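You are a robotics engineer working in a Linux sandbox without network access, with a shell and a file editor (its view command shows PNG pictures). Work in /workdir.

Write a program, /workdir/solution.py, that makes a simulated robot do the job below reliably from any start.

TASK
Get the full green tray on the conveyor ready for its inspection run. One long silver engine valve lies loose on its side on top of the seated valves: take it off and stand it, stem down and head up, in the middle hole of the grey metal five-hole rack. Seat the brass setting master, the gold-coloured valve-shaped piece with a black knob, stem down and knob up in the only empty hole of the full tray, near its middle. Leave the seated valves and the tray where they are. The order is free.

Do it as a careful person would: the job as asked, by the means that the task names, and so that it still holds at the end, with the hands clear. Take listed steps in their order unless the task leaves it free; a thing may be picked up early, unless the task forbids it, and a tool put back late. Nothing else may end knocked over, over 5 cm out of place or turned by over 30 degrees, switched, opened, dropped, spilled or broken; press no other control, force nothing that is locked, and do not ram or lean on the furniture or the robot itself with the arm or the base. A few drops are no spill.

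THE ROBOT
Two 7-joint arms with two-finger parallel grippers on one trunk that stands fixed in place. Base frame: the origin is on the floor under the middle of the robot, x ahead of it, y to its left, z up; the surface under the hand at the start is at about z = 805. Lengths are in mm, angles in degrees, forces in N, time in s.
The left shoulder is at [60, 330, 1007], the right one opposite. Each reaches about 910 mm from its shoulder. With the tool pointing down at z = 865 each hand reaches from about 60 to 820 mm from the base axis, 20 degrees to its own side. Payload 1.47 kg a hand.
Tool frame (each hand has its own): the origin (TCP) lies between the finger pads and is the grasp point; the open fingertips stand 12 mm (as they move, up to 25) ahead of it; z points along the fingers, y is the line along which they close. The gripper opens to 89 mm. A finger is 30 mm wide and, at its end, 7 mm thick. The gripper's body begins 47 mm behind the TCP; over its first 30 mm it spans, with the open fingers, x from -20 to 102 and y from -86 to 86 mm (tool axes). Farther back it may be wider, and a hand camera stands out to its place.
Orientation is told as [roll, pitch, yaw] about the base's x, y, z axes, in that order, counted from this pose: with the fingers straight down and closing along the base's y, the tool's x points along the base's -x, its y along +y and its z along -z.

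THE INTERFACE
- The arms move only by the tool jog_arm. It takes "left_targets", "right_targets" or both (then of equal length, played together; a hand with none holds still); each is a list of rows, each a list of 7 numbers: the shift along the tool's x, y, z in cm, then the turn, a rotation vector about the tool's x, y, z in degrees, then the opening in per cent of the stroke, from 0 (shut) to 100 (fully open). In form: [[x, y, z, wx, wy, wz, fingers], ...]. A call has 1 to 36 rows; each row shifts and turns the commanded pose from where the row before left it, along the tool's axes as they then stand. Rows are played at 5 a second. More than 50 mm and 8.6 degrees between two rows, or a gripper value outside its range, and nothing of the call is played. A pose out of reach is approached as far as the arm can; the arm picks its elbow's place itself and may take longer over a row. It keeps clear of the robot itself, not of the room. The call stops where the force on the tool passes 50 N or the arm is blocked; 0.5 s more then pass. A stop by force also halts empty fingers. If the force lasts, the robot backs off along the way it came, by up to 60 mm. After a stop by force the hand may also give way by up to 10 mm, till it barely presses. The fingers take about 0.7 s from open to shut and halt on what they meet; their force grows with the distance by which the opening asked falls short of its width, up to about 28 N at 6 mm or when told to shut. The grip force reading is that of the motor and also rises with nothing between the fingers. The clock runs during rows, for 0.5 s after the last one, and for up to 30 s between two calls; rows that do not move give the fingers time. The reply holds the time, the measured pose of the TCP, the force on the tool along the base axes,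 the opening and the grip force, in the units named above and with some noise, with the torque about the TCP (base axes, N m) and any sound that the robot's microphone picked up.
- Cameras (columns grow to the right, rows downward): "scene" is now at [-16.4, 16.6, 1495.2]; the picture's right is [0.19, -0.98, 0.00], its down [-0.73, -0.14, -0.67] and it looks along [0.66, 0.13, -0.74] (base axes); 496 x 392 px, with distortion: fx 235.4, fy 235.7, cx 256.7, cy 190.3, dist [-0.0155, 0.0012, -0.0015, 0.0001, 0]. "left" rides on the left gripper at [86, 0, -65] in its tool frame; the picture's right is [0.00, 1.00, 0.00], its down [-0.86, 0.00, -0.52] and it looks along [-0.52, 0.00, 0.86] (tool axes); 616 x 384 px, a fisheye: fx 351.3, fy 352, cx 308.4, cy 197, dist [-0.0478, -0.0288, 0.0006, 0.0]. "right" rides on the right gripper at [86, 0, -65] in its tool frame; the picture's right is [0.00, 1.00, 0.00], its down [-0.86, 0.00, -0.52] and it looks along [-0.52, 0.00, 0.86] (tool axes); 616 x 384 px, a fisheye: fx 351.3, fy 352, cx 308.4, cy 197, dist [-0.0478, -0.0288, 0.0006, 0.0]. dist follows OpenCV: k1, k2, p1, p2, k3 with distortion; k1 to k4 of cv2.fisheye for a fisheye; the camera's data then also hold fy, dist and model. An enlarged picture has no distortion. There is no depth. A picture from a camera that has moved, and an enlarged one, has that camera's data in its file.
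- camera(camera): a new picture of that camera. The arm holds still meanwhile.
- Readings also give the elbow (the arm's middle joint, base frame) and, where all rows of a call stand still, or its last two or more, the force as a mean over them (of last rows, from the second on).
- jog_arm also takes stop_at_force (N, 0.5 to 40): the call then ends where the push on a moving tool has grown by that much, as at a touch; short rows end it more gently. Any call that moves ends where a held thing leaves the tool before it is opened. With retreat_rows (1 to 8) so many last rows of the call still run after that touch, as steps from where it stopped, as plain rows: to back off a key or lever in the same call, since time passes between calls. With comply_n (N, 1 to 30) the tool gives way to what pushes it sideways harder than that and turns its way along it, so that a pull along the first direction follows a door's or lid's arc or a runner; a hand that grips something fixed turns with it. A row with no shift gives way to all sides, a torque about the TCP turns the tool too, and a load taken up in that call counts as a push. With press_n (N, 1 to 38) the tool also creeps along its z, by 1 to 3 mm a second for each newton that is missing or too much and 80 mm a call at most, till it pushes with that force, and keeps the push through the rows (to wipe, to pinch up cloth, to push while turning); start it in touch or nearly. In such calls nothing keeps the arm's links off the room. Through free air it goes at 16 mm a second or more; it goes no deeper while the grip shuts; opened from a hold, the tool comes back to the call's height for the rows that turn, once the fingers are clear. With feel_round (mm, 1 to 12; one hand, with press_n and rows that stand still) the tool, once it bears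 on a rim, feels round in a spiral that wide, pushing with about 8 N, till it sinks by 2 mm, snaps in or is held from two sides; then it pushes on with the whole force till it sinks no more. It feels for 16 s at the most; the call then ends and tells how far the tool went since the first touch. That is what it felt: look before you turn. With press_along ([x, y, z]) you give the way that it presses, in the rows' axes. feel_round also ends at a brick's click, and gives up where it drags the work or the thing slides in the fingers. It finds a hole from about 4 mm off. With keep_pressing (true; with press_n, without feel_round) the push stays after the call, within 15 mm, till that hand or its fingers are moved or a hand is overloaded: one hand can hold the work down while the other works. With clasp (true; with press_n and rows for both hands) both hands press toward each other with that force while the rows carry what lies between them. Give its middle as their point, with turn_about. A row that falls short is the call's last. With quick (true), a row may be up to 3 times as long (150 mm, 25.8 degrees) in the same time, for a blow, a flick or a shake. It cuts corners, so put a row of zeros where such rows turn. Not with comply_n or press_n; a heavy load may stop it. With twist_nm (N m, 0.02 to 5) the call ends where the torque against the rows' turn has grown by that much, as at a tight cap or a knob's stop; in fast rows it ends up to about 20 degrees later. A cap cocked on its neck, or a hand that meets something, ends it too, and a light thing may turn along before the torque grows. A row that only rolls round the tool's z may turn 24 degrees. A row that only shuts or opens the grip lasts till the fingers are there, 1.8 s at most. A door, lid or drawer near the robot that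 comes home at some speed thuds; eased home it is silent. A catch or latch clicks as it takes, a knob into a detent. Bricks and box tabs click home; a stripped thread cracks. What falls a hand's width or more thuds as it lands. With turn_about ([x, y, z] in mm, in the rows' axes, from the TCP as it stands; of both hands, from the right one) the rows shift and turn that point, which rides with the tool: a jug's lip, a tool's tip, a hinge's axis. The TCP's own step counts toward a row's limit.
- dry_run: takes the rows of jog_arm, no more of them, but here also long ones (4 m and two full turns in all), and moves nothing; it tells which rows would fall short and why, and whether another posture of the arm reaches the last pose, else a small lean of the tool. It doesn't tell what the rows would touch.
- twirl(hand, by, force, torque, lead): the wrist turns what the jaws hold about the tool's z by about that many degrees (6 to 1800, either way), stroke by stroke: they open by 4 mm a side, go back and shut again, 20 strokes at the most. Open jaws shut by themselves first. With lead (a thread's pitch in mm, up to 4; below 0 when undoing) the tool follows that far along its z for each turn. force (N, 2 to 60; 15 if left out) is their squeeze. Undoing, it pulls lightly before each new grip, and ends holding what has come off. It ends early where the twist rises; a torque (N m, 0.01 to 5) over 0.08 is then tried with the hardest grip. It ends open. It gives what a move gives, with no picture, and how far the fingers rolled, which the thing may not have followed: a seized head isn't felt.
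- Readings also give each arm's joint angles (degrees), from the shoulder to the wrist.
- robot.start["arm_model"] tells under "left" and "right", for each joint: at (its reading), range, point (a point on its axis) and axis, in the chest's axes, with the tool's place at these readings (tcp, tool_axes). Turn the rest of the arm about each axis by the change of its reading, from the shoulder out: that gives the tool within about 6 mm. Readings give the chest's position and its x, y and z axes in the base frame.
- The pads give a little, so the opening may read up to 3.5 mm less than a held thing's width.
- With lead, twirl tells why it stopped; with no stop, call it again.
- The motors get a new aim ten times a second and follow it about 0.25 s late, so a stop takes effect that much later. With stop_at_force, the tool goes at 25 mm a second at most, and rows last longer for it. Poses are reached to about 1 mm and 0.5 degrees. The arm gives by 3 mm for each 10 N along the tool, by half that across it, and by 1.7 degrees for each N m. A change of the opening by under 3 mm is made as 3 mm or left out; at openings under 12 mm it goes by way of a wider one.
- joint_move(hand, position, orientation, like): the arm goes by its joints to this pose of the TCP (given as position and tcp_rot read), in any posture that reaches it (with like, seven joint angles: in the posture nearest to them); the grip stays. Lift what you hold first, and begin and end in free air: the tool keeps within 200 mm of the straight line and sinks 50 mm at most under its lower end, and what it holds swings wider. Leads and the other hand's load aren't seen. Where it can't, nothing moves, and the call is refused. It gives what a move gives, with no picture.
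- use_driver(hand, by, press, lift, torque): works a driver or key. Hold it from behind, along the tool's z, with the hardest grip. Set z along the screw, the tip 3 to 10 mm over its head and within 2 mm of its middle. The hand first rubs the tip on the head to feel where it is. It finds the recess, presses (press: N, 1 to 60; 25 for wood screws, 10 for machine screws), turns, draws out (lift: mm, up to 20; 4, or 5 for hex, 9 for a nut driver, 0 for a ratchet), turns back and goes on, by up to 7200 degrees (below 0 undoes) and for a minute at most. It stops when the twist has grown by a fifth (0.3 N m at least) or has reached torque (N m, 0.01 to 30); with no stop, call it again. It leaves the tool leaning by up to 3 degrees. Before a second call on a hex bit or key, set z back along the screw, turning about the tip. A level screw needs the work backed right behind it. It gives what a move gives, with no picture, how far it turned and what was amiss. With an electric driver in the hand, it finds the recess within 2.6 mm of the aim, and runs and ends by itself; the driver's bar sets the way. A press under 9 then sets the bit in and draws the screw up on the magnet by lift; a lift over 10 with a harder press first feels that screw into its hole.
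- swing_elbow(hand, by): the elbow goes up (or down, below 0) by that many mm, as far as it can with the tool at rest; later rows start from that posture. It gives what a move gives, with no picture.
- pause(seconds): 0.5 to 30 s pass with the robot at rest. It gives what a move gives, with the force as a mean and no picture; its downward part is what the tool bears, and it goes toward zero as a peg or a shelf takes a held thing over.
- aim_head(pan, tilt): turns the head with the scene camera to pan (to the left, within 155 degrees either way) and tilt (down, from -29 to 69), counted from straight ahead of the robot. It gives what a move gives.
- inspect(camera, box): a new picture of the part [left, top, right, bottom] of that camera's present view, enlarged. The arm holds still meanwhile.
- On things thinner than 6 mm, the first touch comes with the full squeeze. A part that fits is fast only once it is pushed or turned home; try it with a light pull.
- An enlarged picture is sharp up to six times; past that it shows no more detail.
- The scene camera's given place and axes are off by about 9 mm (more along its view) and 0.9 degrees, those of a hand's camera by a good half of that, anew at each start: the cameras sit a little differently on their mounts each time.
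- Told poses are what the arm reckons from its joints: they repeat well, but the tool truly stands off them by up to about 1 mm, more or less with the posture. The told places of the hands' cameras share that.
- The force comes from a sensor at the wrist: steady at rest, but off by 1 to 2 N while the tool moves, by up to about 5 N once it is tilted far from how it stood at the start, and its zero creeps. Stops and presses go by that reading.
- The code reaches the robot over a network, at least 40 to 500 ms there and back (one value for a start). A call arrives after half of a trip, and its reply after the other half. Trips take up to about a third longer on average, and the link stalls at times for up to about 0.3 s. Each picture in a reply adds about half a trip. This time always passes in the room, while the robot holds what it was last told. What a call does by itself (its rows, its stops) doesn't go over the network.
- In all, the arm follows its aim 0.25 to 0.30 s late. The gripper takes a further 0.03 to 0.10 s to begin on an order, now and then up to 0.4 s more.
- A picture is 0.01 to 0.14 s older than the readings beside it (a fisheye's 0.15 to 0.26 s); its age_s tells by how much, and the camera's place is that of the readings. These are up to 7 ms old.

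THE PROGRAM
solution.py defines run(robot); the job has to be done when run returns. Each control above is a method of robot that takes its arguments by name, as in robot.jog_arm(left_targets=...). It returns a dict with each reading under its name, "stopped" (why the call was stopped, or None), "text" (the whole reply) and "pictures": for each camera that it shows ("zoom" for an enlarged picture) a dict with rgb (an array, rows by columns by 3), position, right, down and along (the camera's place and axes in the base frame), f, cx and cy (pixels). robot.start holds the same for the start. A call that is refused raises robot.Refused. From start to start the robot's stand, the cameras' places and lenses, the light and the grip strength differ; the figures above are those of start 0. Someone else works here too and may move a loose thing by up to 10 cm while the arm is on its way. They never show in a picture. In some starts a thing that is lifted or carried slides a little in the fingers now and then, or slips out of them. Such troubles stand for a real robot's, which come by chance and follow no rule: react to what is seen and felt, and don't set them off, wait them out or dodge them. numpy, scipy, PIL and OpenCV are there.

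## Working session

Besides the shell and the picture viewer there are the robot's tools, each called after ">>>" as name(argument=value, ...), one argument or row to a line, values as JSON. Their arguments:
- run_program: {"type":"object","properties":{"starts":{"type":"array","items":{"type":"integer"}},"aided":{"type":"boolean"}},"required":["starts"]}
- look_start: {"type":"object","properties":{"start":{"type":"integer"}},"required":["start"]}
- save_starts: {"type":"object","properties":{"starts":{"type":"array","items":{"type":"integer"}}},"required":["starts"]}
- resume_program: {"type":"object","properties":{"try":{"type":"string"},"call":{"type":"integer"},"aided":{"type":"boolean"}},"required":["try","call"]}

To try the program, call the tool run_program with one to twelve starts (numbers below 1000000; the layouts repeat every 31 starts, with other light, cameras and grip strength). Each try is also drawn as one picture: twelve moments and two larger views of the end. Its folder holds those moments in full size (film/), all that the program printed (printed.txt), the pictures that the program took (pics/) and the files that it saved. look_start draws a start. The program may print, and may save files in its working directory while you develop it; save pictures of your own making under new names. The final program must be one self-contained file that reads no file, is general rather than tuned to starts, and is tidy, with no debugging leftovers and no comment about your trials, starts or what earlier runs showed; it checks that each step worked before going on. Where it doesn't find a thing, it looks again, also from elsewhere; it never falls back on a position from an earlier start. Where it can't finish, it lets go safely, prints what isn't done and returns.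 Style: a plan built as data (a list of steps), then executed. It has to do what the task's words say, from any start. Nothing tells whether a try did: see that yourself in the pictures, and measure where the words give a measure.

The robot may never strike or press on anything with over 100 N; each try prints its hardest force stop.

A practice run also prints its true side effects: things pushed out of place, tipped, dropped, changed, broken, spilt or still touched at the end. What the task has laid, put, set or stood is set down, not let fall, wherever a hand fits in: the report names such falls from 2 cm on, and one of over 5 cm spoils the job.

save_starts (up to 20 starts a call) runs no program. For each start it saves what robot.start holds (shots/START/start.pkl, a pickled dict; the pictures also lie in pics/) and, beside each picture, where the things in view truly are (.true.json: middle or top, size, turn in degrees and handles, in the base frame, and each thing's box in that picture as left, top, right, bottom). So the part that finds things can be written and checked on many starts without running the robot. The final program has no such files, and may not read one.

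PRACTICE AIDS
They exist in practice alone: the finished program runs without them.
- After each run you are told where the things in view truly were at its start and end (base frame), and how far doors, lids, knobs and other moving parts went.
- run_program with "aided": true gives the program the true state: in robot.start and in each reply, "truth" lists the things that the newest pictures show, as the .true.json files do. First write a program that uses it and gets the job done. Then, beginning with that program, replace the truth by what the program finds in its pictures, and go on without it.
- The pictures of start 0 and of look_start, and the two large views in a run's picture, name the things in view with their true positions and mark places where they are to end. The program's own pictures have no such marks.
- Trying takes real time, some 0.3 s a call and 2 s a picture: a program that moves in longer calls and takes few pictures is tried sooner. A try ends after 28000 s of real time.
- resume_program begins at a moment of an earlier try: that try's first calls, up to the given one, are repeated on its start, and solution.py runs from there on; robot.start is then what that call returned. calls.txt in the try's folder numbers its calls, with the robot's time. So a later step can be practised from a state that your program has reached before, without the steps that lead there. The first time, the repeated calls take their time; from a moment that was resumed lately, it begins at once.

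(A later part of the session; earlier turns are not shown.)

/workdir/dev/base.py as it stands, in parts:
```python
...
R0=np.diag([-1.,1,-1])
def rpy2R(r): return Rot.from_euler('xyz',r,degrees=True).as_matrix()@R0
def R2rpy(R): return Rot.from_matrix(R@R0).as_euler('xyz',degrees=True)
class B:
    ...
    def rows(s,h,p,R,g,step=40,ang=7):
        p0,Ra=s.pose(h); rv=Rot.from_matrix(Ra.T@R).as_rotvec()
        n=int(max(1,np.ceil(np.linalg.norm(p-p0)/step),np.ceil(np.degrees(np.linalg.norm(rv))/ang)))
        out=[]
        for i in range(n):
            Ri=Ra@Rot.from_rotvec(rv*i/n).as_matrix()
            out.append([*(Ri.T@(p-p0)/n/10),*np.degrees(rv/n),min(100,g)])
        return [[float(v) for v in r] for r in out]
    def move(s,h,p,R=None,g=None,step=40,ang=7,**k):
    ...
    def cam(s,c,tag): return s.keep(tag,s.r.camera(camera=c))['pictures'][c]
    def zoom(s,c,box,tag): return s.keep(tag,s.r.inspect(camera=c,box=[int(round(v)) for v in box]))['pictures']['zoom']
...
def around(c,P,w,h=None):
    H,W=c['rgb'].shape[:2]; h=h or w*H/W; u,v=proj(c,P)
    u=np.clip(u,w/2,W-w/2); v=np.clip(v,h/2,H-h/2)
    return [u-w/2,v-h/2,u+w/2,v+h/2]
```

>>> run_program(
  starts=[0],
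  aided=true,
)

```text
start 0: the program ran to its end; ended at 15 s after 15 calls; force stops 0; side effects: none; picture: runs/004_start0/film.png
truly, at the start (base frame, mm): long engine valve middle [770.0, 45.0, 938.0], turned 180.0 degrees; third rack hole top [315.0, -275.0, 813.0], turned 0.0 degrees; brass setting master middle [360.0, 220.0, 814.0], turned 0.0 degrees; gauge power button middle [455.0, -177.0, 857.0], slid to -0.0 (shut 0.0, open 4.0); gauge set button middle [455.0, -223.0, 857.0], slid to -0.0 (shut 0.0, open 4.0); leak tester flap middle [573.0, -360.0, 1016.0], turned to 100.0 degrees (shut 0.0, open 100.0); valve sample rack middle [315.0, -275.0, 826.0], turned 0.0 degrees; conveyor emergency stop middle [572.0, -50.0, 893.0], slid to 0.0 (shut 0.0, open 8.0); leak test button middle [445.0, -390.0, 851.0], slid to -0.0 (shut 0.0, open 4.0); power switch middle [578.0, 10.0, 872.0], turned to 90.0 degrees (shut 0.0, open 90.0); outfeed out button middle [578.0, 160.0, 865.0], slid to -0.0 (shut 0.0, open 4.0); outfeed in button middle [578.0, 205.0, 865.0], slid to -0.0 (shut 0.0, open 4.0); belt stop button middle [578.0, 115.0, 865.0], slid to -0.0 (shut 0.0, open 4.0); tray clamp switch middle [578.0, 65.0, 872.0], turned to 0.0 degrees (shut 0.0, open 90.0); infeed out button middle [578.0, 250.0, 865.0], slid to -0.0 (shut 0.0, open 4.0); infeed in button middle [578.0, 295.0, 865.0], slid to -0.0 (shut 0.0, open 4.0)
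truly, at the end (base frame, mm): long engine valve middle [770.0, 45.0, 938.0], turned 180.0 degrees; third rack hole top [315.0, -275.0, 813.0], turned 0.0 degrees; brass setting master middle [360.0, 220.0, 814.0], turned 0.0 degrees; valve sample rack middle [315.0, -275.0, 826.0], turned 0.0 degrees; gauge set button middle [455.0, -223.0, 857.0], slid to -0.0 (shut 0.0, open 4.0); gauge power button middle [455.0, -177.0, 857.0], slid to -0.0 (shut 0.0, open 4.0); leak test button middle [445.0, -390.0, 851.0], slid to -0.0 (shut 0.0, open 4.0); magnetic lifter middle [413.0, -454.0, 814.0], turned 80.0 degrees; infeed in button middle [578.0, 295.0, 865.0], slid to -0.0 (shut 0.0, open 4.0); infeed out button middle [578.0, 250.0, 865.0], slid to -0.0 (shut 0.0, open 4.0); reject bin middle [330.0, -550.0, 835.0], turned 2.0 degrees; outfeed in button middle [578.0, 205.0, 865.0], slid to -0.0 (shut 0.0, open 4.0); first clamp rod middle [596.0, 487.0, 874.0], slid to -0.0 (shut 0.0, open 32.0); engine valve middle [679.0, 326.0, 882.0], turned 0.0 degrees; outfeed out button middle [578.0, 160.0, 865.0], slid to -0.0 (shut 0.0, open 4.0); conveyor emergency stop middle [572.0, -50.0, 893.0], slid to 0.0 (shut 0.0, open 8.0)
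truly, parts that move: gauge power button slides from 0 (shut) to 4 (open) mm: -0 at the start, -0 to -0 on the way, -0 at the end; gauge set button slides from 0 (shut) to 4 (open) mm: -0 at the start, -0 to -0 on the way, -0 at the end; leak tester flap turns from 0 (shut) to 100 (open) degrees: 100 at the start, 100 to 100 on the way, 100 at the end; conveyor emergency stop slides from 0 (shut) to 8 (open) mm: 0 at the start, 0 to 0 on the way, 0 at the end; leak test button slides from 0 (shut) to 4 (open) mm: -0 at the start, -0 to -0 on the way, -0 at the end; power switch turns from 0 (shut) to 90 (open) degrees: 90 at the start, 90 to 90 on the way, 90 at the end; outfeed out button slides from 0 (shut) to 4 (open) mm: -0 at the start, -0 to -0 on the way, -0 at the end; outfeed in button slides from 0 (shut) to 4 (open) mm: -0 at the start, -0 to -0 on the way, -0 at the end
 'rgb': (616, 616, 3)}
5.88 times; it has an f, cx and cy of its own ['stopped', 'text', '5.88 times; it has an f, cx and cy of its own', 'truth', 'pictures']
[{'name': 'long engine valve', 'centre': [770.0, 45.0, 938.0], 'size': [28.0, 28.0, 110.0], 'yaw': 180.0, 'tilt': 84, 'foot_top_z': [919.0, 957.0]}, {'name': 'third rack hole', 'top': [315.0, -275.0, 813.0], 'size': [8.0, 8.0], 'yaw': 0.0}, {'name': 'brass setting master', 'centre': [360.0, 220.0, 814.0], 'size': [28.0, 28.0, 122.0], 'yaw': 0.0, 'tilt': 83, 'foot_top_z': [794.0, 835.0]}, {'name': 'engine valve', 'centre': [679.0, 138.0, 882.0], 'size': [28.0, 28.0, 96.0], 'yaw': 0.0, 'tilt': 0, 'foot_top_z': [834.0, 930.0]}, {'name': 'engine valve', 'centre': [702.0, 115.0, 882.0], 'size': [28.0, 28.0, 96.0], 'yaw': 0.0, 'tilt': 0, 'foot_top_z': [834.0, 930.0]}, {'name': 'engine valve', 'centre': [679.0, 91.0, 882.0], 'size': [28.0, 28.0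, 96.0], 'yaw': 0.0, 'tilt': 0, 'foot_top_z': [834.0, 930.0]}, {'name': 'engine valve', 'centre': [702.0, 162.0, 882.0], 'size': [28.0, 28.0, 96.0], 'yaw': 0.0, 'tilt': 0, 'foot_top_z': [834.0, 930.0]}, {'name': 'engine valve', 'centre': [725.0, 138.0, 882.0], 'size': [28.0, 28.0, 96.0], 'yaw': 0.0, 'tilt': 0, 'foot_top_z': [834.0, 930.0]}, {'name': 'engine valve', 'centre': [725.0, 91.0, 882.0], 'size': [28.0, 28.0, 96.0], 'yaw': 0.0, 'tilt': 0, 'foot_top_z': [834.0, 930.0]}, {'name': 'engine valve', 'centre': [702.0, 68.0, 882.0], 'size': [28.0, 28.0, 96.0], 'yaw': 0.0, 'tilt': 0, 'foot_top_z': [834.0, 930.0]}, {'name': 'engine valve', 'centre': [679.0, 185.0, 882.0], 'size': [28.0, 28.0, 96.0], 'yaw': 0.0, 'tilt': 0, 'foot_top_z': [834.0, 930.0]}, {'name': 'engine valve', 'centre': [749.0, 115.0, 882.0], 'size': [28.0, 28.0, 96.0], 'yaw': 0.0, 'tilt': 0, 'foot_top_z': [834.0, 930.0]}, {'name': 'valve sample rack', 'centre': [315.0, -275.0, 826.0], 'size': [64.0, 230.0, 43.0], 'yaw': 0.0, 'tilt': 0, 'foot_top_z': [805.0, 848.0]}, {'name': 'engine valve', 'centre': [679.0, 44.0, 882.0], 'size': [28.0, 28.0, 96.0], 'yaw': 0.0, 'tilt': 0, 'foot_top_z': [834.0, 930.0]}, {'name': 'engine valve', 'centre': [725.0, 185.0, 882.0], 'size': [28.0, 28.0, 96.0], 'yaw': 0.0, 'tilt': 0, 'foot_top_z': [834.0, 930.0]}, {'name': 'engine valve', 'centre': [749.0, 162.0, 882.0], 'size': [28.0, 28.0, 96.0], 'yaw': 0.0, 'tilt': 0, 'foot_top_z': [834.0, 930.0]}]
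move left [ 400  330 1100] -> [399.5, 328.6, 1100.2] [0.0, -0.1, 0.0] [34.0, -30.0, -24.5, 120.0, -12.0, 87.7, -167.2] None []
```

```bash
cd /workdir/runs/004_start0 && ls . pics film; head -c 3500 printed.txt | tail -c 100; grep -v "^\[{" printed.txt | cut -c1-400; cat calls.txt | cut -c1-150
```

```text
.:
calls.txt
film
film.png
log.pkl
pics
printed.txt
solution.py

film:
00_0s.png
01_0s.png
02_7s.png
03_7s.png
04_7s.png
05_15s.png
06_15s.png
07_15s.png
08_15s.png
09_15s.png
10_15s.png
11_15s.png

pics:
000_left.json
000_left.png
000_right.json
000_right.png
000_scene.json
000_scene.png
002_right.json
002_right.png
003_zoom.json
003_zoom.png
005_left.json
005_left.png
006_zoom.json
006_zoom.png
010_left.json
010_left.png
011_zoom.json
011_zoom.png
012_zoom.json
012_zoom.png
013_zoom.json
013_zoom.png
016_scene.json
016_scene.png
017_zoom.json
017_zoom.png
right_opening: 88.8
right_gripper_force: 0.0
right_joint angles: [63.4, -32.5, -46.0, 133.6, -13.8, move right [ 330 -275  980] -> [330.3, -276.0, 979.7] [0.3, 20.3, 0.3] [63.4, -32.5, -46.0, 133.6, -13.8, 89.5, -151.8] None []
time_s: 1.7
left_position: [353.8, 169.3, 1175.9]
left_tcp_rot: [0.0, 0.0, 0.1]
left_contact_force: [0.1, 0.1, 0.0]
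left_ft_torque: [-0.01, 0.0, 0.0]
left_opening: 88.8
left_gripper_force: 0.0
left_joint angles: [46.0, -24.3, -12.1, 105.2, -5.0, 98.6, -145.6]
left_elbow: [17.0, 391.0, 1294.9]
right_position: [330.3, -276.0, 979.7]
right_tcp_rot: [0.3, 20.3, 0.3]
right_contact_force: [0.0, 0.2, 0.0]
right_ft_torque: [-0.02, -0.01, 0.01]
right_opening: 88.8
right_gripper_force: 0.0
right_joint angles: [63.4, -32.5, -46.0, 133.6, -13.8, 89.5, -151.8]
right_elbow: [36.9, -459.9, 1273.9]
right joints allow a turn about the tool's z of: [350.0, -90.0]
chest position: [-0.1, 0.0, 1006.9]
chest axes: [[1.0, 0.0, -0.0001], [0.0, 1.0, 0.0], [0.0001, 0.0, 1.0]]
head pan, tilt: [11.0, 48.1]
{'position': array([ 271.4, -276.5, 1070.7]), 'right': array([-0.0035,  1.    ,  0.0037]), 'down': array([0.9815, 0.0027, 0.1911]), 'along': array([ 0.1911,  0.0043, -0.9815]), 'f': 2076.5, 'cx': 301.3, 'cy': 301.8, 'age_s': 0.201, 'rgb': (616, 616, 3)}
move left [380 220 930] -> [379.7, 220.8, 929.5] [-0.1, 20.0, 0.0] [42.2, -7.9, -25.9, 129.4, 2.4, 76.8, -163.9] None []
{'position': array([ 320. ,  220.6, 1020.8]), 'right': array([-2.e-04,  1.e+00, -1.e-04]), 'down': array([9.81e-01, 2.00e-04, 1.94e-01]), 'along': array([ 1.94e-01, -1.00e-04, -9.81e-01]), 'f': 647.3, 'cx': 313.6, 'cy': 311.2, 'age_s': 0.193, 'rgb': (616, 616, 3)}
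move left [ 380  220 1080] -> [379.6, 219.5, 1080.8] [0.0, 0.2, 0.1] [41.1, -28.5, -16.7, 123.8, -7.9, 83.9, -152.6] None []
move left [ 720  110 1050] -> [681.4, 123.7, 1052.0] [0.1, -0.1, 0.0] [21.3, 56.0, -17.3, 18.0, 14.8, 106.6, -164.3] None []
{'position': array([ 594. ,  123.7, 1117.6]), 'right': array([0.0022, 1.    , 0.0017]), 'down': array([ 0.855 , -0.0027,  0.5187]), 'along': array([ 5.187e-01,  2.000e-04, -8.550e-01]), 'f': 791.0, 'cx': 630.3, 'cy': 65.4, 'age_s': 0.189, 'rgb': (616, 616, 3)}
5.88 times; it has an f, cx and cy of its own ['stopped', 'text', '5.88 times; it has an f, cx and cy of its own', 'truth', 'pictures']
move left [ 400  330 1100] -> [399.5, 328.6, 1100.2] [0.0, -0.1, 0.0] [34.0, -30.0, -24.5, 120.0, -12.0, 87.7, -167.2] None []
1 1.7 s jog_arm
2 1.9 s camera
3 2.2 s inspect
4 4.4 s jog_arm
5 4.6 s camera
6 4.8 s inspect
7 6.5 s jog_arm
8 9.6 s jog_arm
9 9.7 s camera
10 10.1 s inspect
11 10.5 s inspect
12 11.0 s inspect
13 14.9 s jog_arm
14 15.0 s camera
15 15.3 s inspect
```

```bash
cd /workdir && cat > dev/sheet.py <<'E'
import sys
from PIL import Image
def sheet(files,out,cols=3,w=None):
    ims=[Image.open(f).convert('RGB') for f in files]
    if w: ims=[i.resize((w,int(i.height*w/i.width)),Image.LANCZOS) for i in ims]
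    cw=max(i.width for i in ims); rows=[ims[i:i+cols] for i in range(0,len(ims),cols)]
    W=Image.new('RGB',(cw*min(cols,len(ims)),sum(max(i.height for i in r) for r in rows))); y=0
    for r in rows:
        for k,i in enumerate(r): W.paste(i,(k*cw,y))
        y+=max(i.height for i in r)
    W.save(out)
if __name__=='__main__':
    sheet(sys.argv[3:],'/workdir/pics/s.png',int(sys.argv[1]),int(sys.argv[2]) or None)
E
cd runs/004_start0/pics; python3 /workdir/dev/sheet.py 3 0 002_right.png 005_left.png 010_left.png 003_zoom.png 006_zoom.png 011_zoom.png 012_zoom.png 013_zoom.png 017_zoom.png
```

```text
(no output)
```

View /workdir/pics/s.png

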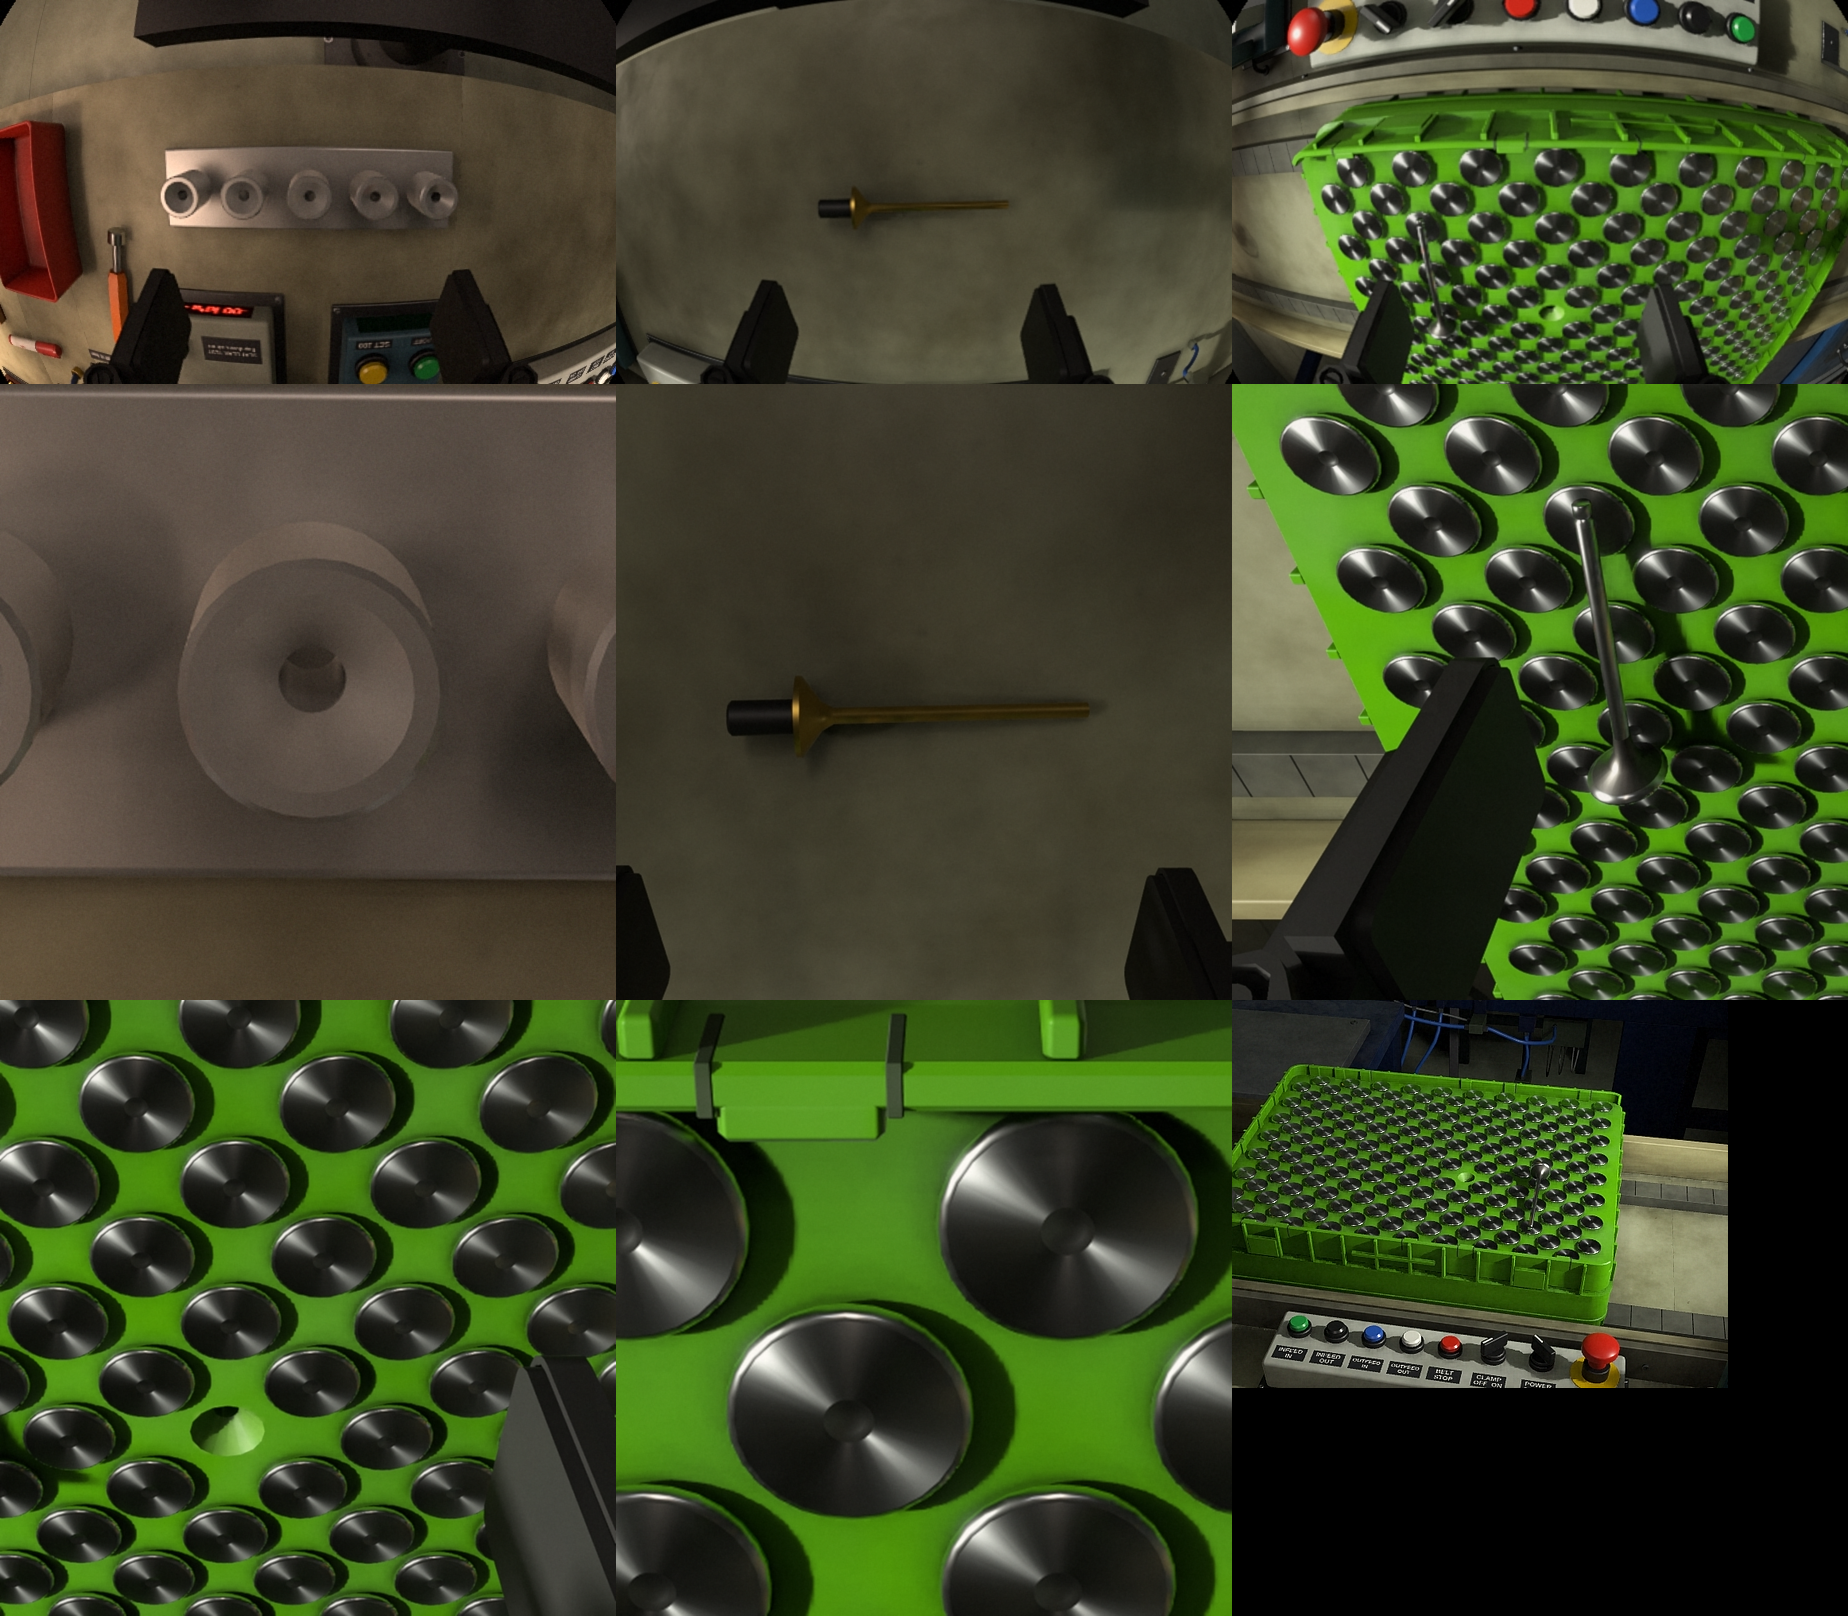

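```bash
cd /workdir && cat >> dev/base.py <<'E'
CAM=np.array([86.,0,-65]); CAMR=np.array([[0,1,0],[-.8557,0,-.5175],[-.5175,0,.8557]]).T
def unit(v): v=np.array(v,float); return v/np.linalg.norm(v)
def look(eye,target,down):
    a=unit(np.subtract(target,eye)); d=unit(down-np.dot(down,a)*a); r=np.cross(d,a)
    R=np.c_[r,d,a]@CAMR.T
    return np.array(eye,float)-R@CAM,R
E
cat dev/base.py > solution.py; cat >> solution.py <<'E'
def run(robot):
    b=B(robot)
    b.move('left',[400,130,1000],rpy2R([0,0,0]))
    b.move('right',[330,-169,1116],rpy2R([0,0,0]))
    p,R=look([400,-130,1010],[400,130,1000],np.array([0,0,1.]))
    print(p,R2rpy(R))
    r=robot.dry_run(right_targets=b.rows('right',p,R,100,step=4000,ang=400)); print(r)
    r=robot.dry_run(left_targets=b.rows('left',np.array([770,45,940.]),R0,100,step=200,ang=400)); print(r)
    p,R=look([400,-130,1010],[400,130,1000],np.array([0,0,1.]))
    b.move('right',[350,-200,1116],rpy2R([0,0,-90]))
    print(b.last['text'])
    p,R=look([400,-130,1020],[400,130,1020],np.array([1,0,0.]))
    b.move('right',p,R)
    c=b.cam('right','side')
    for g in (100,60,30,14,6,0):
        b.move('left',[400,130,1000],rpy2R([0,0,0]),g)
        print(g,b.last['left_opening'],b.last['left_gripper_force'])
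        b.zoom('right',around(c,[400,130,1020],180,180),f'side{g}')
        if g in (30,6): b.cam('left',f'own{g}')
    b.move('left',[400,130,1000],rpy2R([0,0,90]),6)
    b.zoom('right',around(c,[400,130,1020],180,180),'front6')
    b.cam('right','front6')
    b.move('left',[400,130,1000],rpy2R([0,0,90]),100)
    b.zoom('right',around(c,[400,130,1020],180,180),'front100')
E
```

```text
(no output)
```

>>> run_program(
  starts=[0],
)

```text
start 0: the program ran to its end; ended at 26 s after 26 calls; force stops 0; side effects: none; picture: runs/005_start0/film.png
truly, at the start (base frame, mm): long engine valve middle [770.0, 45.0, 938.0], turned 180.0 degrees; third rack hole top [315.0, -275.0, 813.0], turned 0.0 degrees; brass setting master middle [360.0, 220.0, 814.0], turned 0.0 degrees; gauge power button middle [455.0, -177.0, 857.0], slid to -0.0 (shut 0.0, open 4.0); gauge set button middle [455.0, -223.0, 857.0], slid to -0.0 (shut 0.0, open 4.0); leak tester flap middle [573.0, -360.0, 1016.0], turned to 100.0 degrees (shut 0.0, open 100.0); valve sample rack middle [315.0, -275.0, 826.0], turned 0.0 degrees; conveyor emergency stop middle [572.0, -50.0, 893.0], slid to 0.0 (shut 0.0, open 8.0); leak test button middle [445.0, -390.0, 851.0], slid to -0.0 (shut 0.0, open 4.0); power switch middle [578.0, 10.0, 872.0], turned to 90.0 degrees (shut 0.0, open 90.0); outfeed out button middle [578.0, 160.0, 865.0], slid to -0.0 (shut 0.0, open 4.0); outfeed in button middle [578.0, 205.0, 865.0], slid to -0.0 (shut 0.0, open 4.0); belt stop button middle [578.0, 115.0, 865.0], slid to -0.0 (shut 0.0, open 4.0); tray clamp switch middle [578.0, 65.0, 872.0], turned to 0.0 degrees (shut 0.0, open 90.0); infeed out button middle [578.0, 250.0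, 865.0], slid to -0.0 (shut 0.0, open 4.0); infeed in button middle [578.0, 295.0, 865.0], slid to -0.0 (shut 0.0, open 4.0)
truly, at the end (base frame, mm): long engine valve middle [770.0, 45.0, 938.0], turned 180.0 degrees; third rack hole top [315.0, -275.0, 813.0], turned 0.0 degrees; brass setting master middle [360.0, 220.0, 814.0], turned 0.0 degrees; conveyor emergency stop middle [572.0, -50.0, 893.0], slid to 0.0 (shut 0.0, open 8.0); power switch middle [578.0, 10.0, 872.0], turned to 90.0 degrees (shut 0.0, open 90.0); gauge power button middle [455.0, -177.0, 857.0], slid to -0.0 (shut 0.0, open 4.0); belt stop button middle [578.0, 115.0, 865.0], slid to -0.0 (shut 0.0, open 4.0); tray clamp switch middle [578.0, 65.0, 872.0], turned to 0.0 degrees (shut 0.0, open 90.0); outfeed in button middle [578.0, 205.0, 865.0], slid to -0.0 (shut 0.0, open 4.0); infeed out button middle [578.0, 250.0, 865.0], slid to -0.0 (shut 0.0, open 4.0); gauge set button middle [455.0, -223.0, 857.0], slid to -0.0 (shut 0.0, open 4.0); infeed in button middle [578.0, 295.0, 865.0], slid to -0.0 (shut 0.0, open 4.0); engine valve middle [702.0, -26.0, 882.0], turned 0.0 degrees; engine valve middle [702.0, 21.0, 882.0], turned 0.0 degrees; engine valve middle [702.0, 115.0, 882.0], turned 0.0 degrees; engine valve middle [702.0, 68.0, 882.0], turned 0.0 degrees
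truly, parts that move: gauge power button slides from 0 (shut) to 4 (open) mm: -0 at the start, -0 to -0 on the way, -0 at the end; gauge set button slides from 0 (shut) to 4 (open) mm: -0 at the start, -0 to -0 on the way, -0 at the end; leak tester flap turns from 0 (shut) to 100 (open) degrees: 100 at the start, 100 to 100 on the way, 100 at the end; conveyor emergency stop slides from 0 (shut) to 8 (open) mm: 0 at the start, 0 to 0 on the way, 0 at the end; leak test button slides from 0 (shut) to 4 (open) mm: -0 at the start, -0 to -0 on the way, -0 at the end; power switch turns from 0 (shut) to 90 (open) degrees: 90 at the start, 90 to 90 on the way, 90 at the end; outfeed out button slides from 0 (shut) to 4 (open) mm: -0 at the start, -0 to -0 on the way, -0 at the end; outfeed in button slides from 0 (shut) to 4 (open) mm: -0 at the start, -0 to -0 on the way, -0 at the end
0.0] degrees about the base axes)', 'left hand would fall short': 'row 2 (row 2: the arm is stretched; short by 71.0 mm and 0.0 degrees; no clear posture reaches the last pose from here; it does with the tool turned by [0.0, -30.0, 0.0] degrees about the base axes)', 'pictures': {}}
move right [ 350 -200 1116] -> [350.9, -200.4, 1115.9] [-0.1, 0.0, -90.1] [44.3, -31.0, -14.2, 120.0, -7.2, 90.4, -57.8] None []
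time_s: 6.3
left_position: [399.6, 130.4, 999.8]
left_tcp_rot: [0.0, 0.0, 0.1]
left_contact_force: [0.2, 0.1, 0.1]
left_ft_torque: [-0.02, 0.03, -0.01]
left_opening: 88.8
left_gripper_force: 0.0
left_joint angles: [45.8, -16.1, -13.8, 127.6, -4.1, 68.1, -145.8]
left_elbow: [46.0, 362.0, 1303.0]
right_position: [350.9, -200.4, 1115.9]
right_tcp_rot: [-0.1, 0.0, -90.1]
right_contact_force: [-0.2, 0.2, 0.0]
right_ft_torque: [-0.02, -0.03, -0.01]
right_opening: 88.8
right_gripper_force: 0.1
right_joint angles: [44.3, -31.0, -14.2, 120.0, -7.2, 90.4, -57.8]
right_elbow: [-7.8, -414.1, 1283.9]
right joints allow a turn about the tool's z of: [320.0, -190.0]
chest position: [-0.1, 0.0, 1006.9]
chest axes: [[1.0, 0.0, 0.0], [0.0, 1.0, 0.0], [0.0, 0.0, 1.0]]
head pan, tilt: [11.0, 48.1]
move right [ 440.   -29.9 1020. ] -> [426.9, -34.3, 1026.1] [87.3, 3.6, 27.9] [120.3, -92.9, -85.7, 122.8, -7.0, 55.6, -168.2] stopped in row 20 (right hand): the arm was blocked; the commanded pose is now the measured one []
move left [ 400  130 1000] -> [400.0, 130.6, 1000.1] [0.0, 0.0, 0.1] [45.7, -16.0, -13.9, 127.5, -4.1, 68.1, -145.9] None []
100 88.8 0.0
move left [ 400  130 1000] -> [399.8, 129.4, 999.3] [0.0, 0.0, 0.1] [45.8, -16.0, -13.8, 127.6, -4.1, 68.0, -145.8] None []
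60 52.8 0.1
move left [ 400  130 1000] -> [400.3, 129.6, 1000.4] [0.0, -0.1, -0.4] [45.8, -15.9, -13.9, 127.4, -4.1, 68.1, -146.4] None []
30 26.8 0.0
move left [ 400  130 1000] -> [399.8, 130.7, 999.6] [0.0, -0.1, 0.1] [45.7, -16.1, -13.8, 127.7, -4.1, 68.0, -145.9] None []
14 12.0 0.0
move left [ 400  130 1000] -> [400.6, 130.0, 1000.0] [-0.1, 0.4, 0.1] [45.7, -15.7, -14.0, 127.2, -3.7, 68.4, -146.2] None []
6 6.0 0.1
move left [ 400  130 1000] -> [399.6, 130.0, 1000.6] [0.0, -0.2, 0.1] [45.7, -16.2, -13.7, 127.6, -4.2, 68.0, -145.8] None []
0 0.0 22.0
move left [ 400  130 1000] -> [399.3, 129.9, 1000.3] [-0.2, -0.4, 89.8] [34.0, -15.6, -3.0, 127.6, -1.3, 68.1, -58.5] None []
move left [ 400  130 1000] -> [400.4, 129.7, 999.5] [0.1, 0.3, 90.2] [33.9, -15.5, -3.3, 127.6, -0.6, 67.9, -58.9] None []
```

```bash
cd /workdir/runs/005_start0; sed -n 3,6p printed.txt | cut -c1-900; cd pics; ls *.png | tr '\n' ' '; python3 /workdir/dev/sheet.py 4 480 $(ls *.png | tail -n +4)
```

```text
[ 400.          -28.41296826 1046.07504636] [ 1.27222187e-14 -5.66331944e+01  9.00000000e+01]
{'stopped': None, 'text': 'right hand would fall short: row 1 (row 1: joint 2, 7 at its end (1 is at the shoulder); short by 16.0 mm and 10.0 degrees; another posture of the arm reaches the last pose)', 'right hand would fall short': 'row 1 (row 1: joint 2, 7 at its end (1 is at the shoulder); short by 16.0 mm and 10.0 degrees; another posture of the arm reaches the last pose)', 'pictures': {}}
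{'stopped': None, 'text': 'left hand would fall short: row 2 (row 2: the arm is stretched; short by 71.0 mm and 0.0 degrees; no clear posture reaches the last pose from here; it does with the tool turned by [0.0, -30.0, 0.0] degrees about the base axes)', 'left hand would fall short': 'row 2 (row 2: the arm is stretched; short by 71.0 mm and 0.0 degrees; no clear posture reaches the last pose from here; it does with the tool turned by [0.0, -30.0, 0.0] degrees about the base axes)', 'pictures': {}}
move right [ 350 -200 1116] -> [350.9, -200.4, 1115.9] [-0.1, 0.0, -90.1] [44.3, -31.0, -14.2, 120.0, -7.2, 90.4, -57.8] None []
000_left.png 000_right.png 000_scene.png 008_right.png 011_zoom.png 013_zoom.png 015_zoom.png 016_left.png 018_zoom.png 021_zoom.png 022_left.png 024_zoom.png 027_zoom.png 028_right.png 030_zoom.png 
```

View /workdir/pics/s.png

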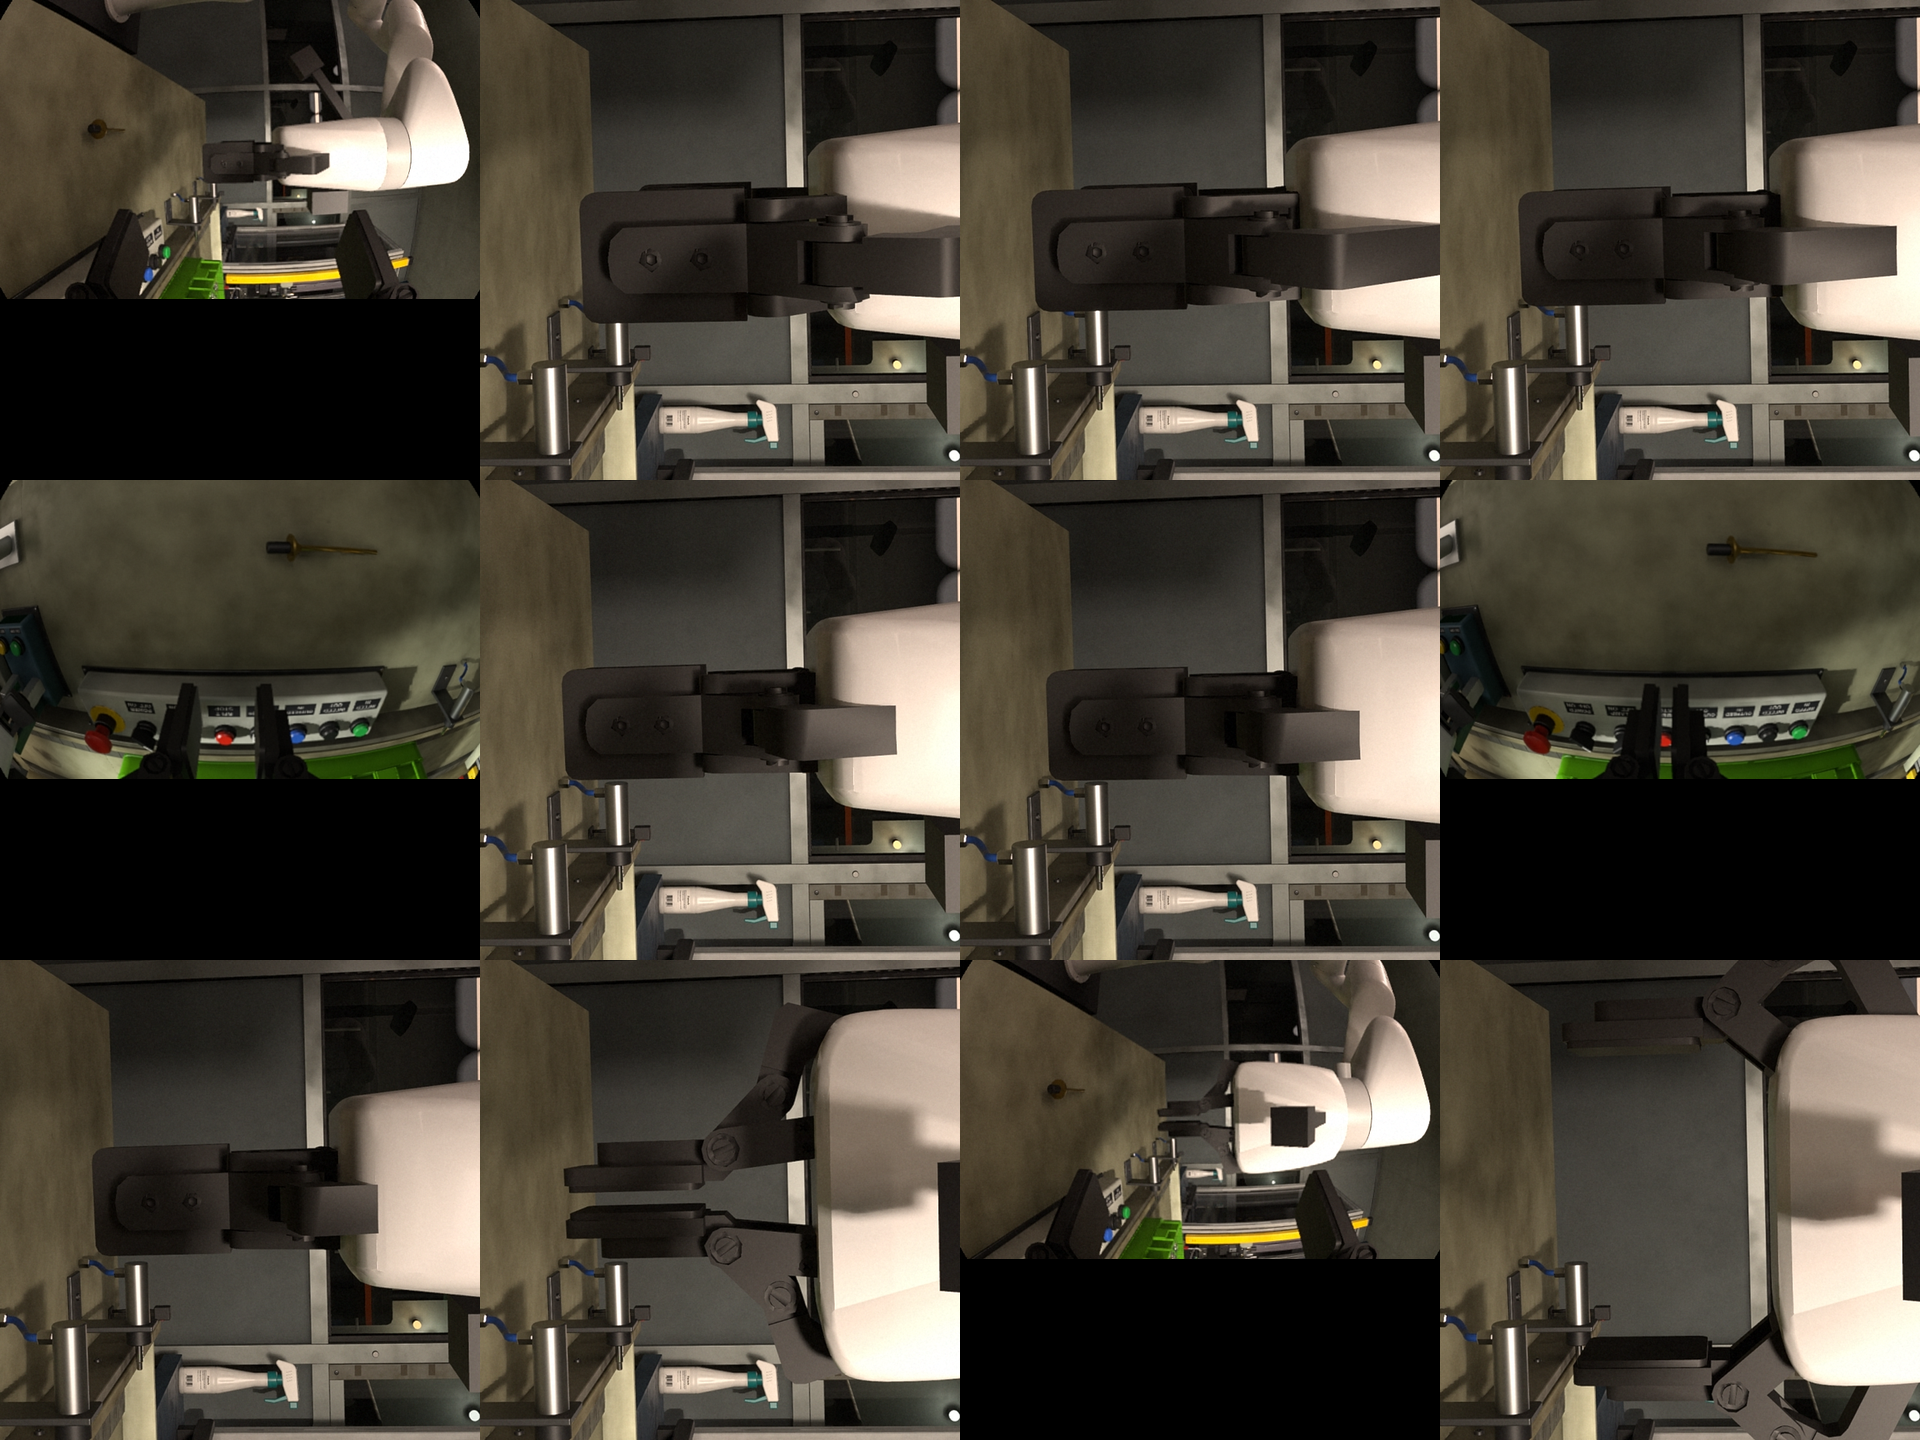

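View /workdir/runs/005_start0/film.png

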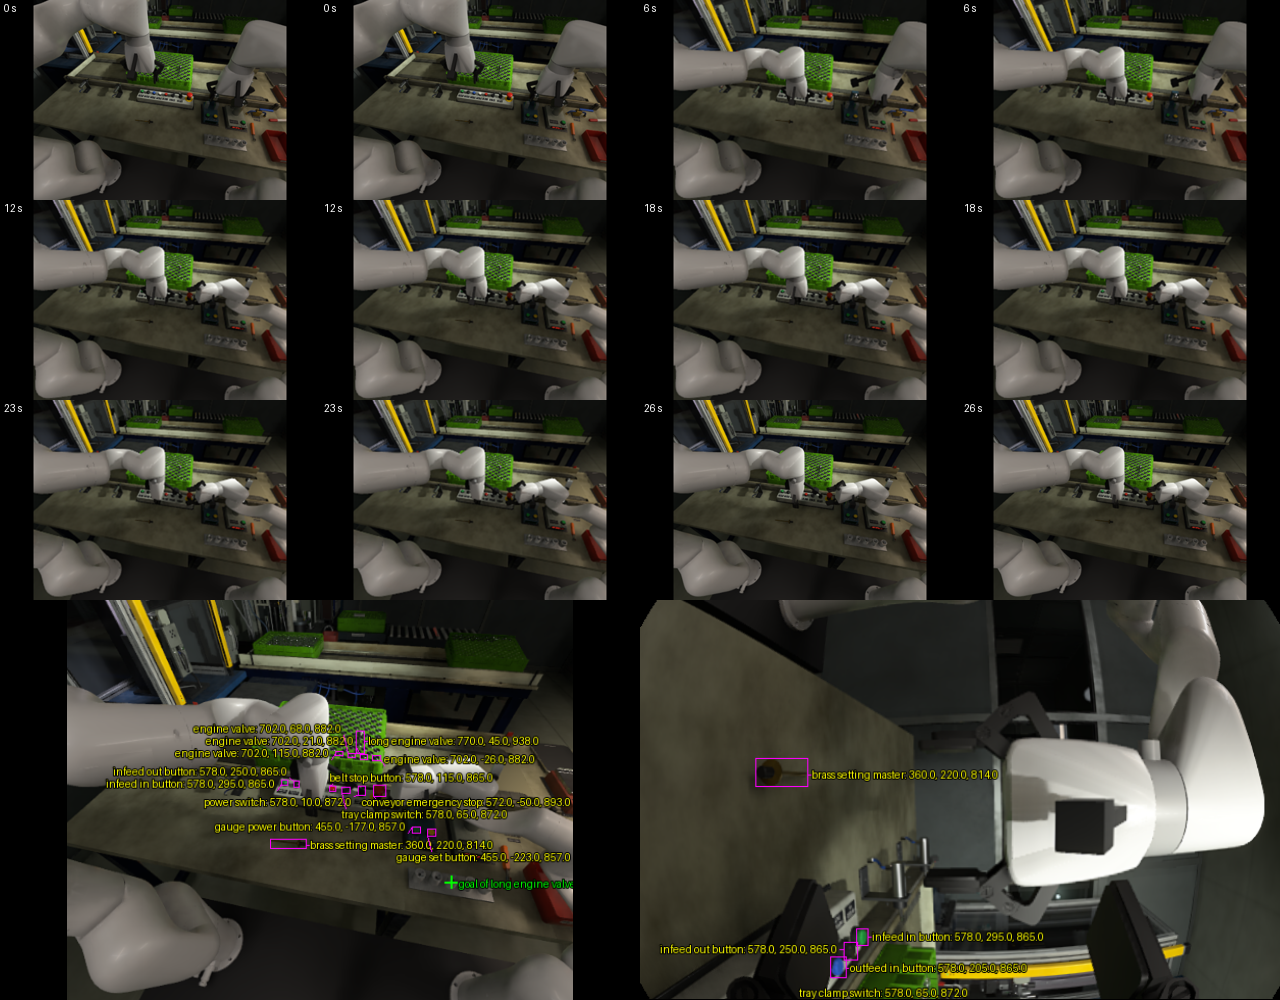

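```bash
cd /workdir/dev && cat > geo.py <<'E'
from base import *
L=pickle.load(open('../runs/005_start0/log.pkl','rb'))
D={}
for t,r,s in L: D.setdefault(t,[]).append((list(r['pictures'].values())[0],s))
def ray(c,u,v):
    d=c['right']*(u-c['cx'])/c['f']+c['down']*(v-c['cy'])/c['f']+c['along']; return d
def intool(c,s,u,v,axis,val):
    p=np.array(s['left_position']);R=rpy2R(s['left_tcp_rot'])
    o=R.T@(c['position']-p); d=R.T@ray(c,u,v); return (o+d*(val-o[axis])/d[axis]).round(1)
k=616/480
for tag,op,pts in [('side100',88.8,[(582,250),(650,190),(650,322),(745,250)]),('side60',52.8,[(1033,250),(1100,190),(1100,310),(1187,250)]),('side30',26.8,[(1520,250),(1663,250)]),('side14',12,[(564,725),(620,670),(620,777),(703,725)]),('side6',6,[(1047,725),(1185,725)]),('side0',0,[(93,1200),(230,1200)])]:
    c,s=D[tag][0]
    print(tag,[intool(c,s,(u%480)*k,(v%480)*k,1,-op/2-5) for u,v in pts])
c,s=D['side0'][0]; print('body',[intool(c,s,(u%480)*k,(v%480)*k,1,-35) for u,v in [(338,1200),(350,1100),(350,1270),(478,1082),(478,1295)]])
E
python3 geo.py; cd ../runs/005_start0/pics; python3 /workdir/dev/sheet.py 2 900 008_right.png 028_right.png
```

```text
side100 [array([  1.5, -49.4,  10.7]), array([ 15.7, -49.4,  -6.6]), array([-16.6, -49.4,  -5.4]), array([  0.5, -49.4, -29.1])]
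side60 [array([  0.1, -31.4,  21.3]), array([ 15.4, -31.4,   2.8]), array([-16.3, -31.4,   4. ]), array([ -1. , -31.4, -19.6])]
side30 [array([ -0.7, -18.4,  23.6]), array([ -1.8, -18.4, -16.4])]
side14 [array([ -0.3, -11. ,  23.7]), array([ 15. , -11. ,   6.7]), array([-15.9, -11. ,   7.9]), array([ -1.5, -11. , -16.6])]
side6 [array([ 0.1, -8. , 23.7]), array([ -0.8,  -8. , -16.6])]
side0 [array([ 0.5, -5. , 23.1]), array([ -0.8,  -5. , -17.3])]
body [array([  0.7, -35. , -47. ]), array([ 26. , -35. , -50.7]), array([-17.4, -35. , -49.5]), array([ 29.3, -35. , -82.7]), array([-24.6, -35. , -81.6])]
```

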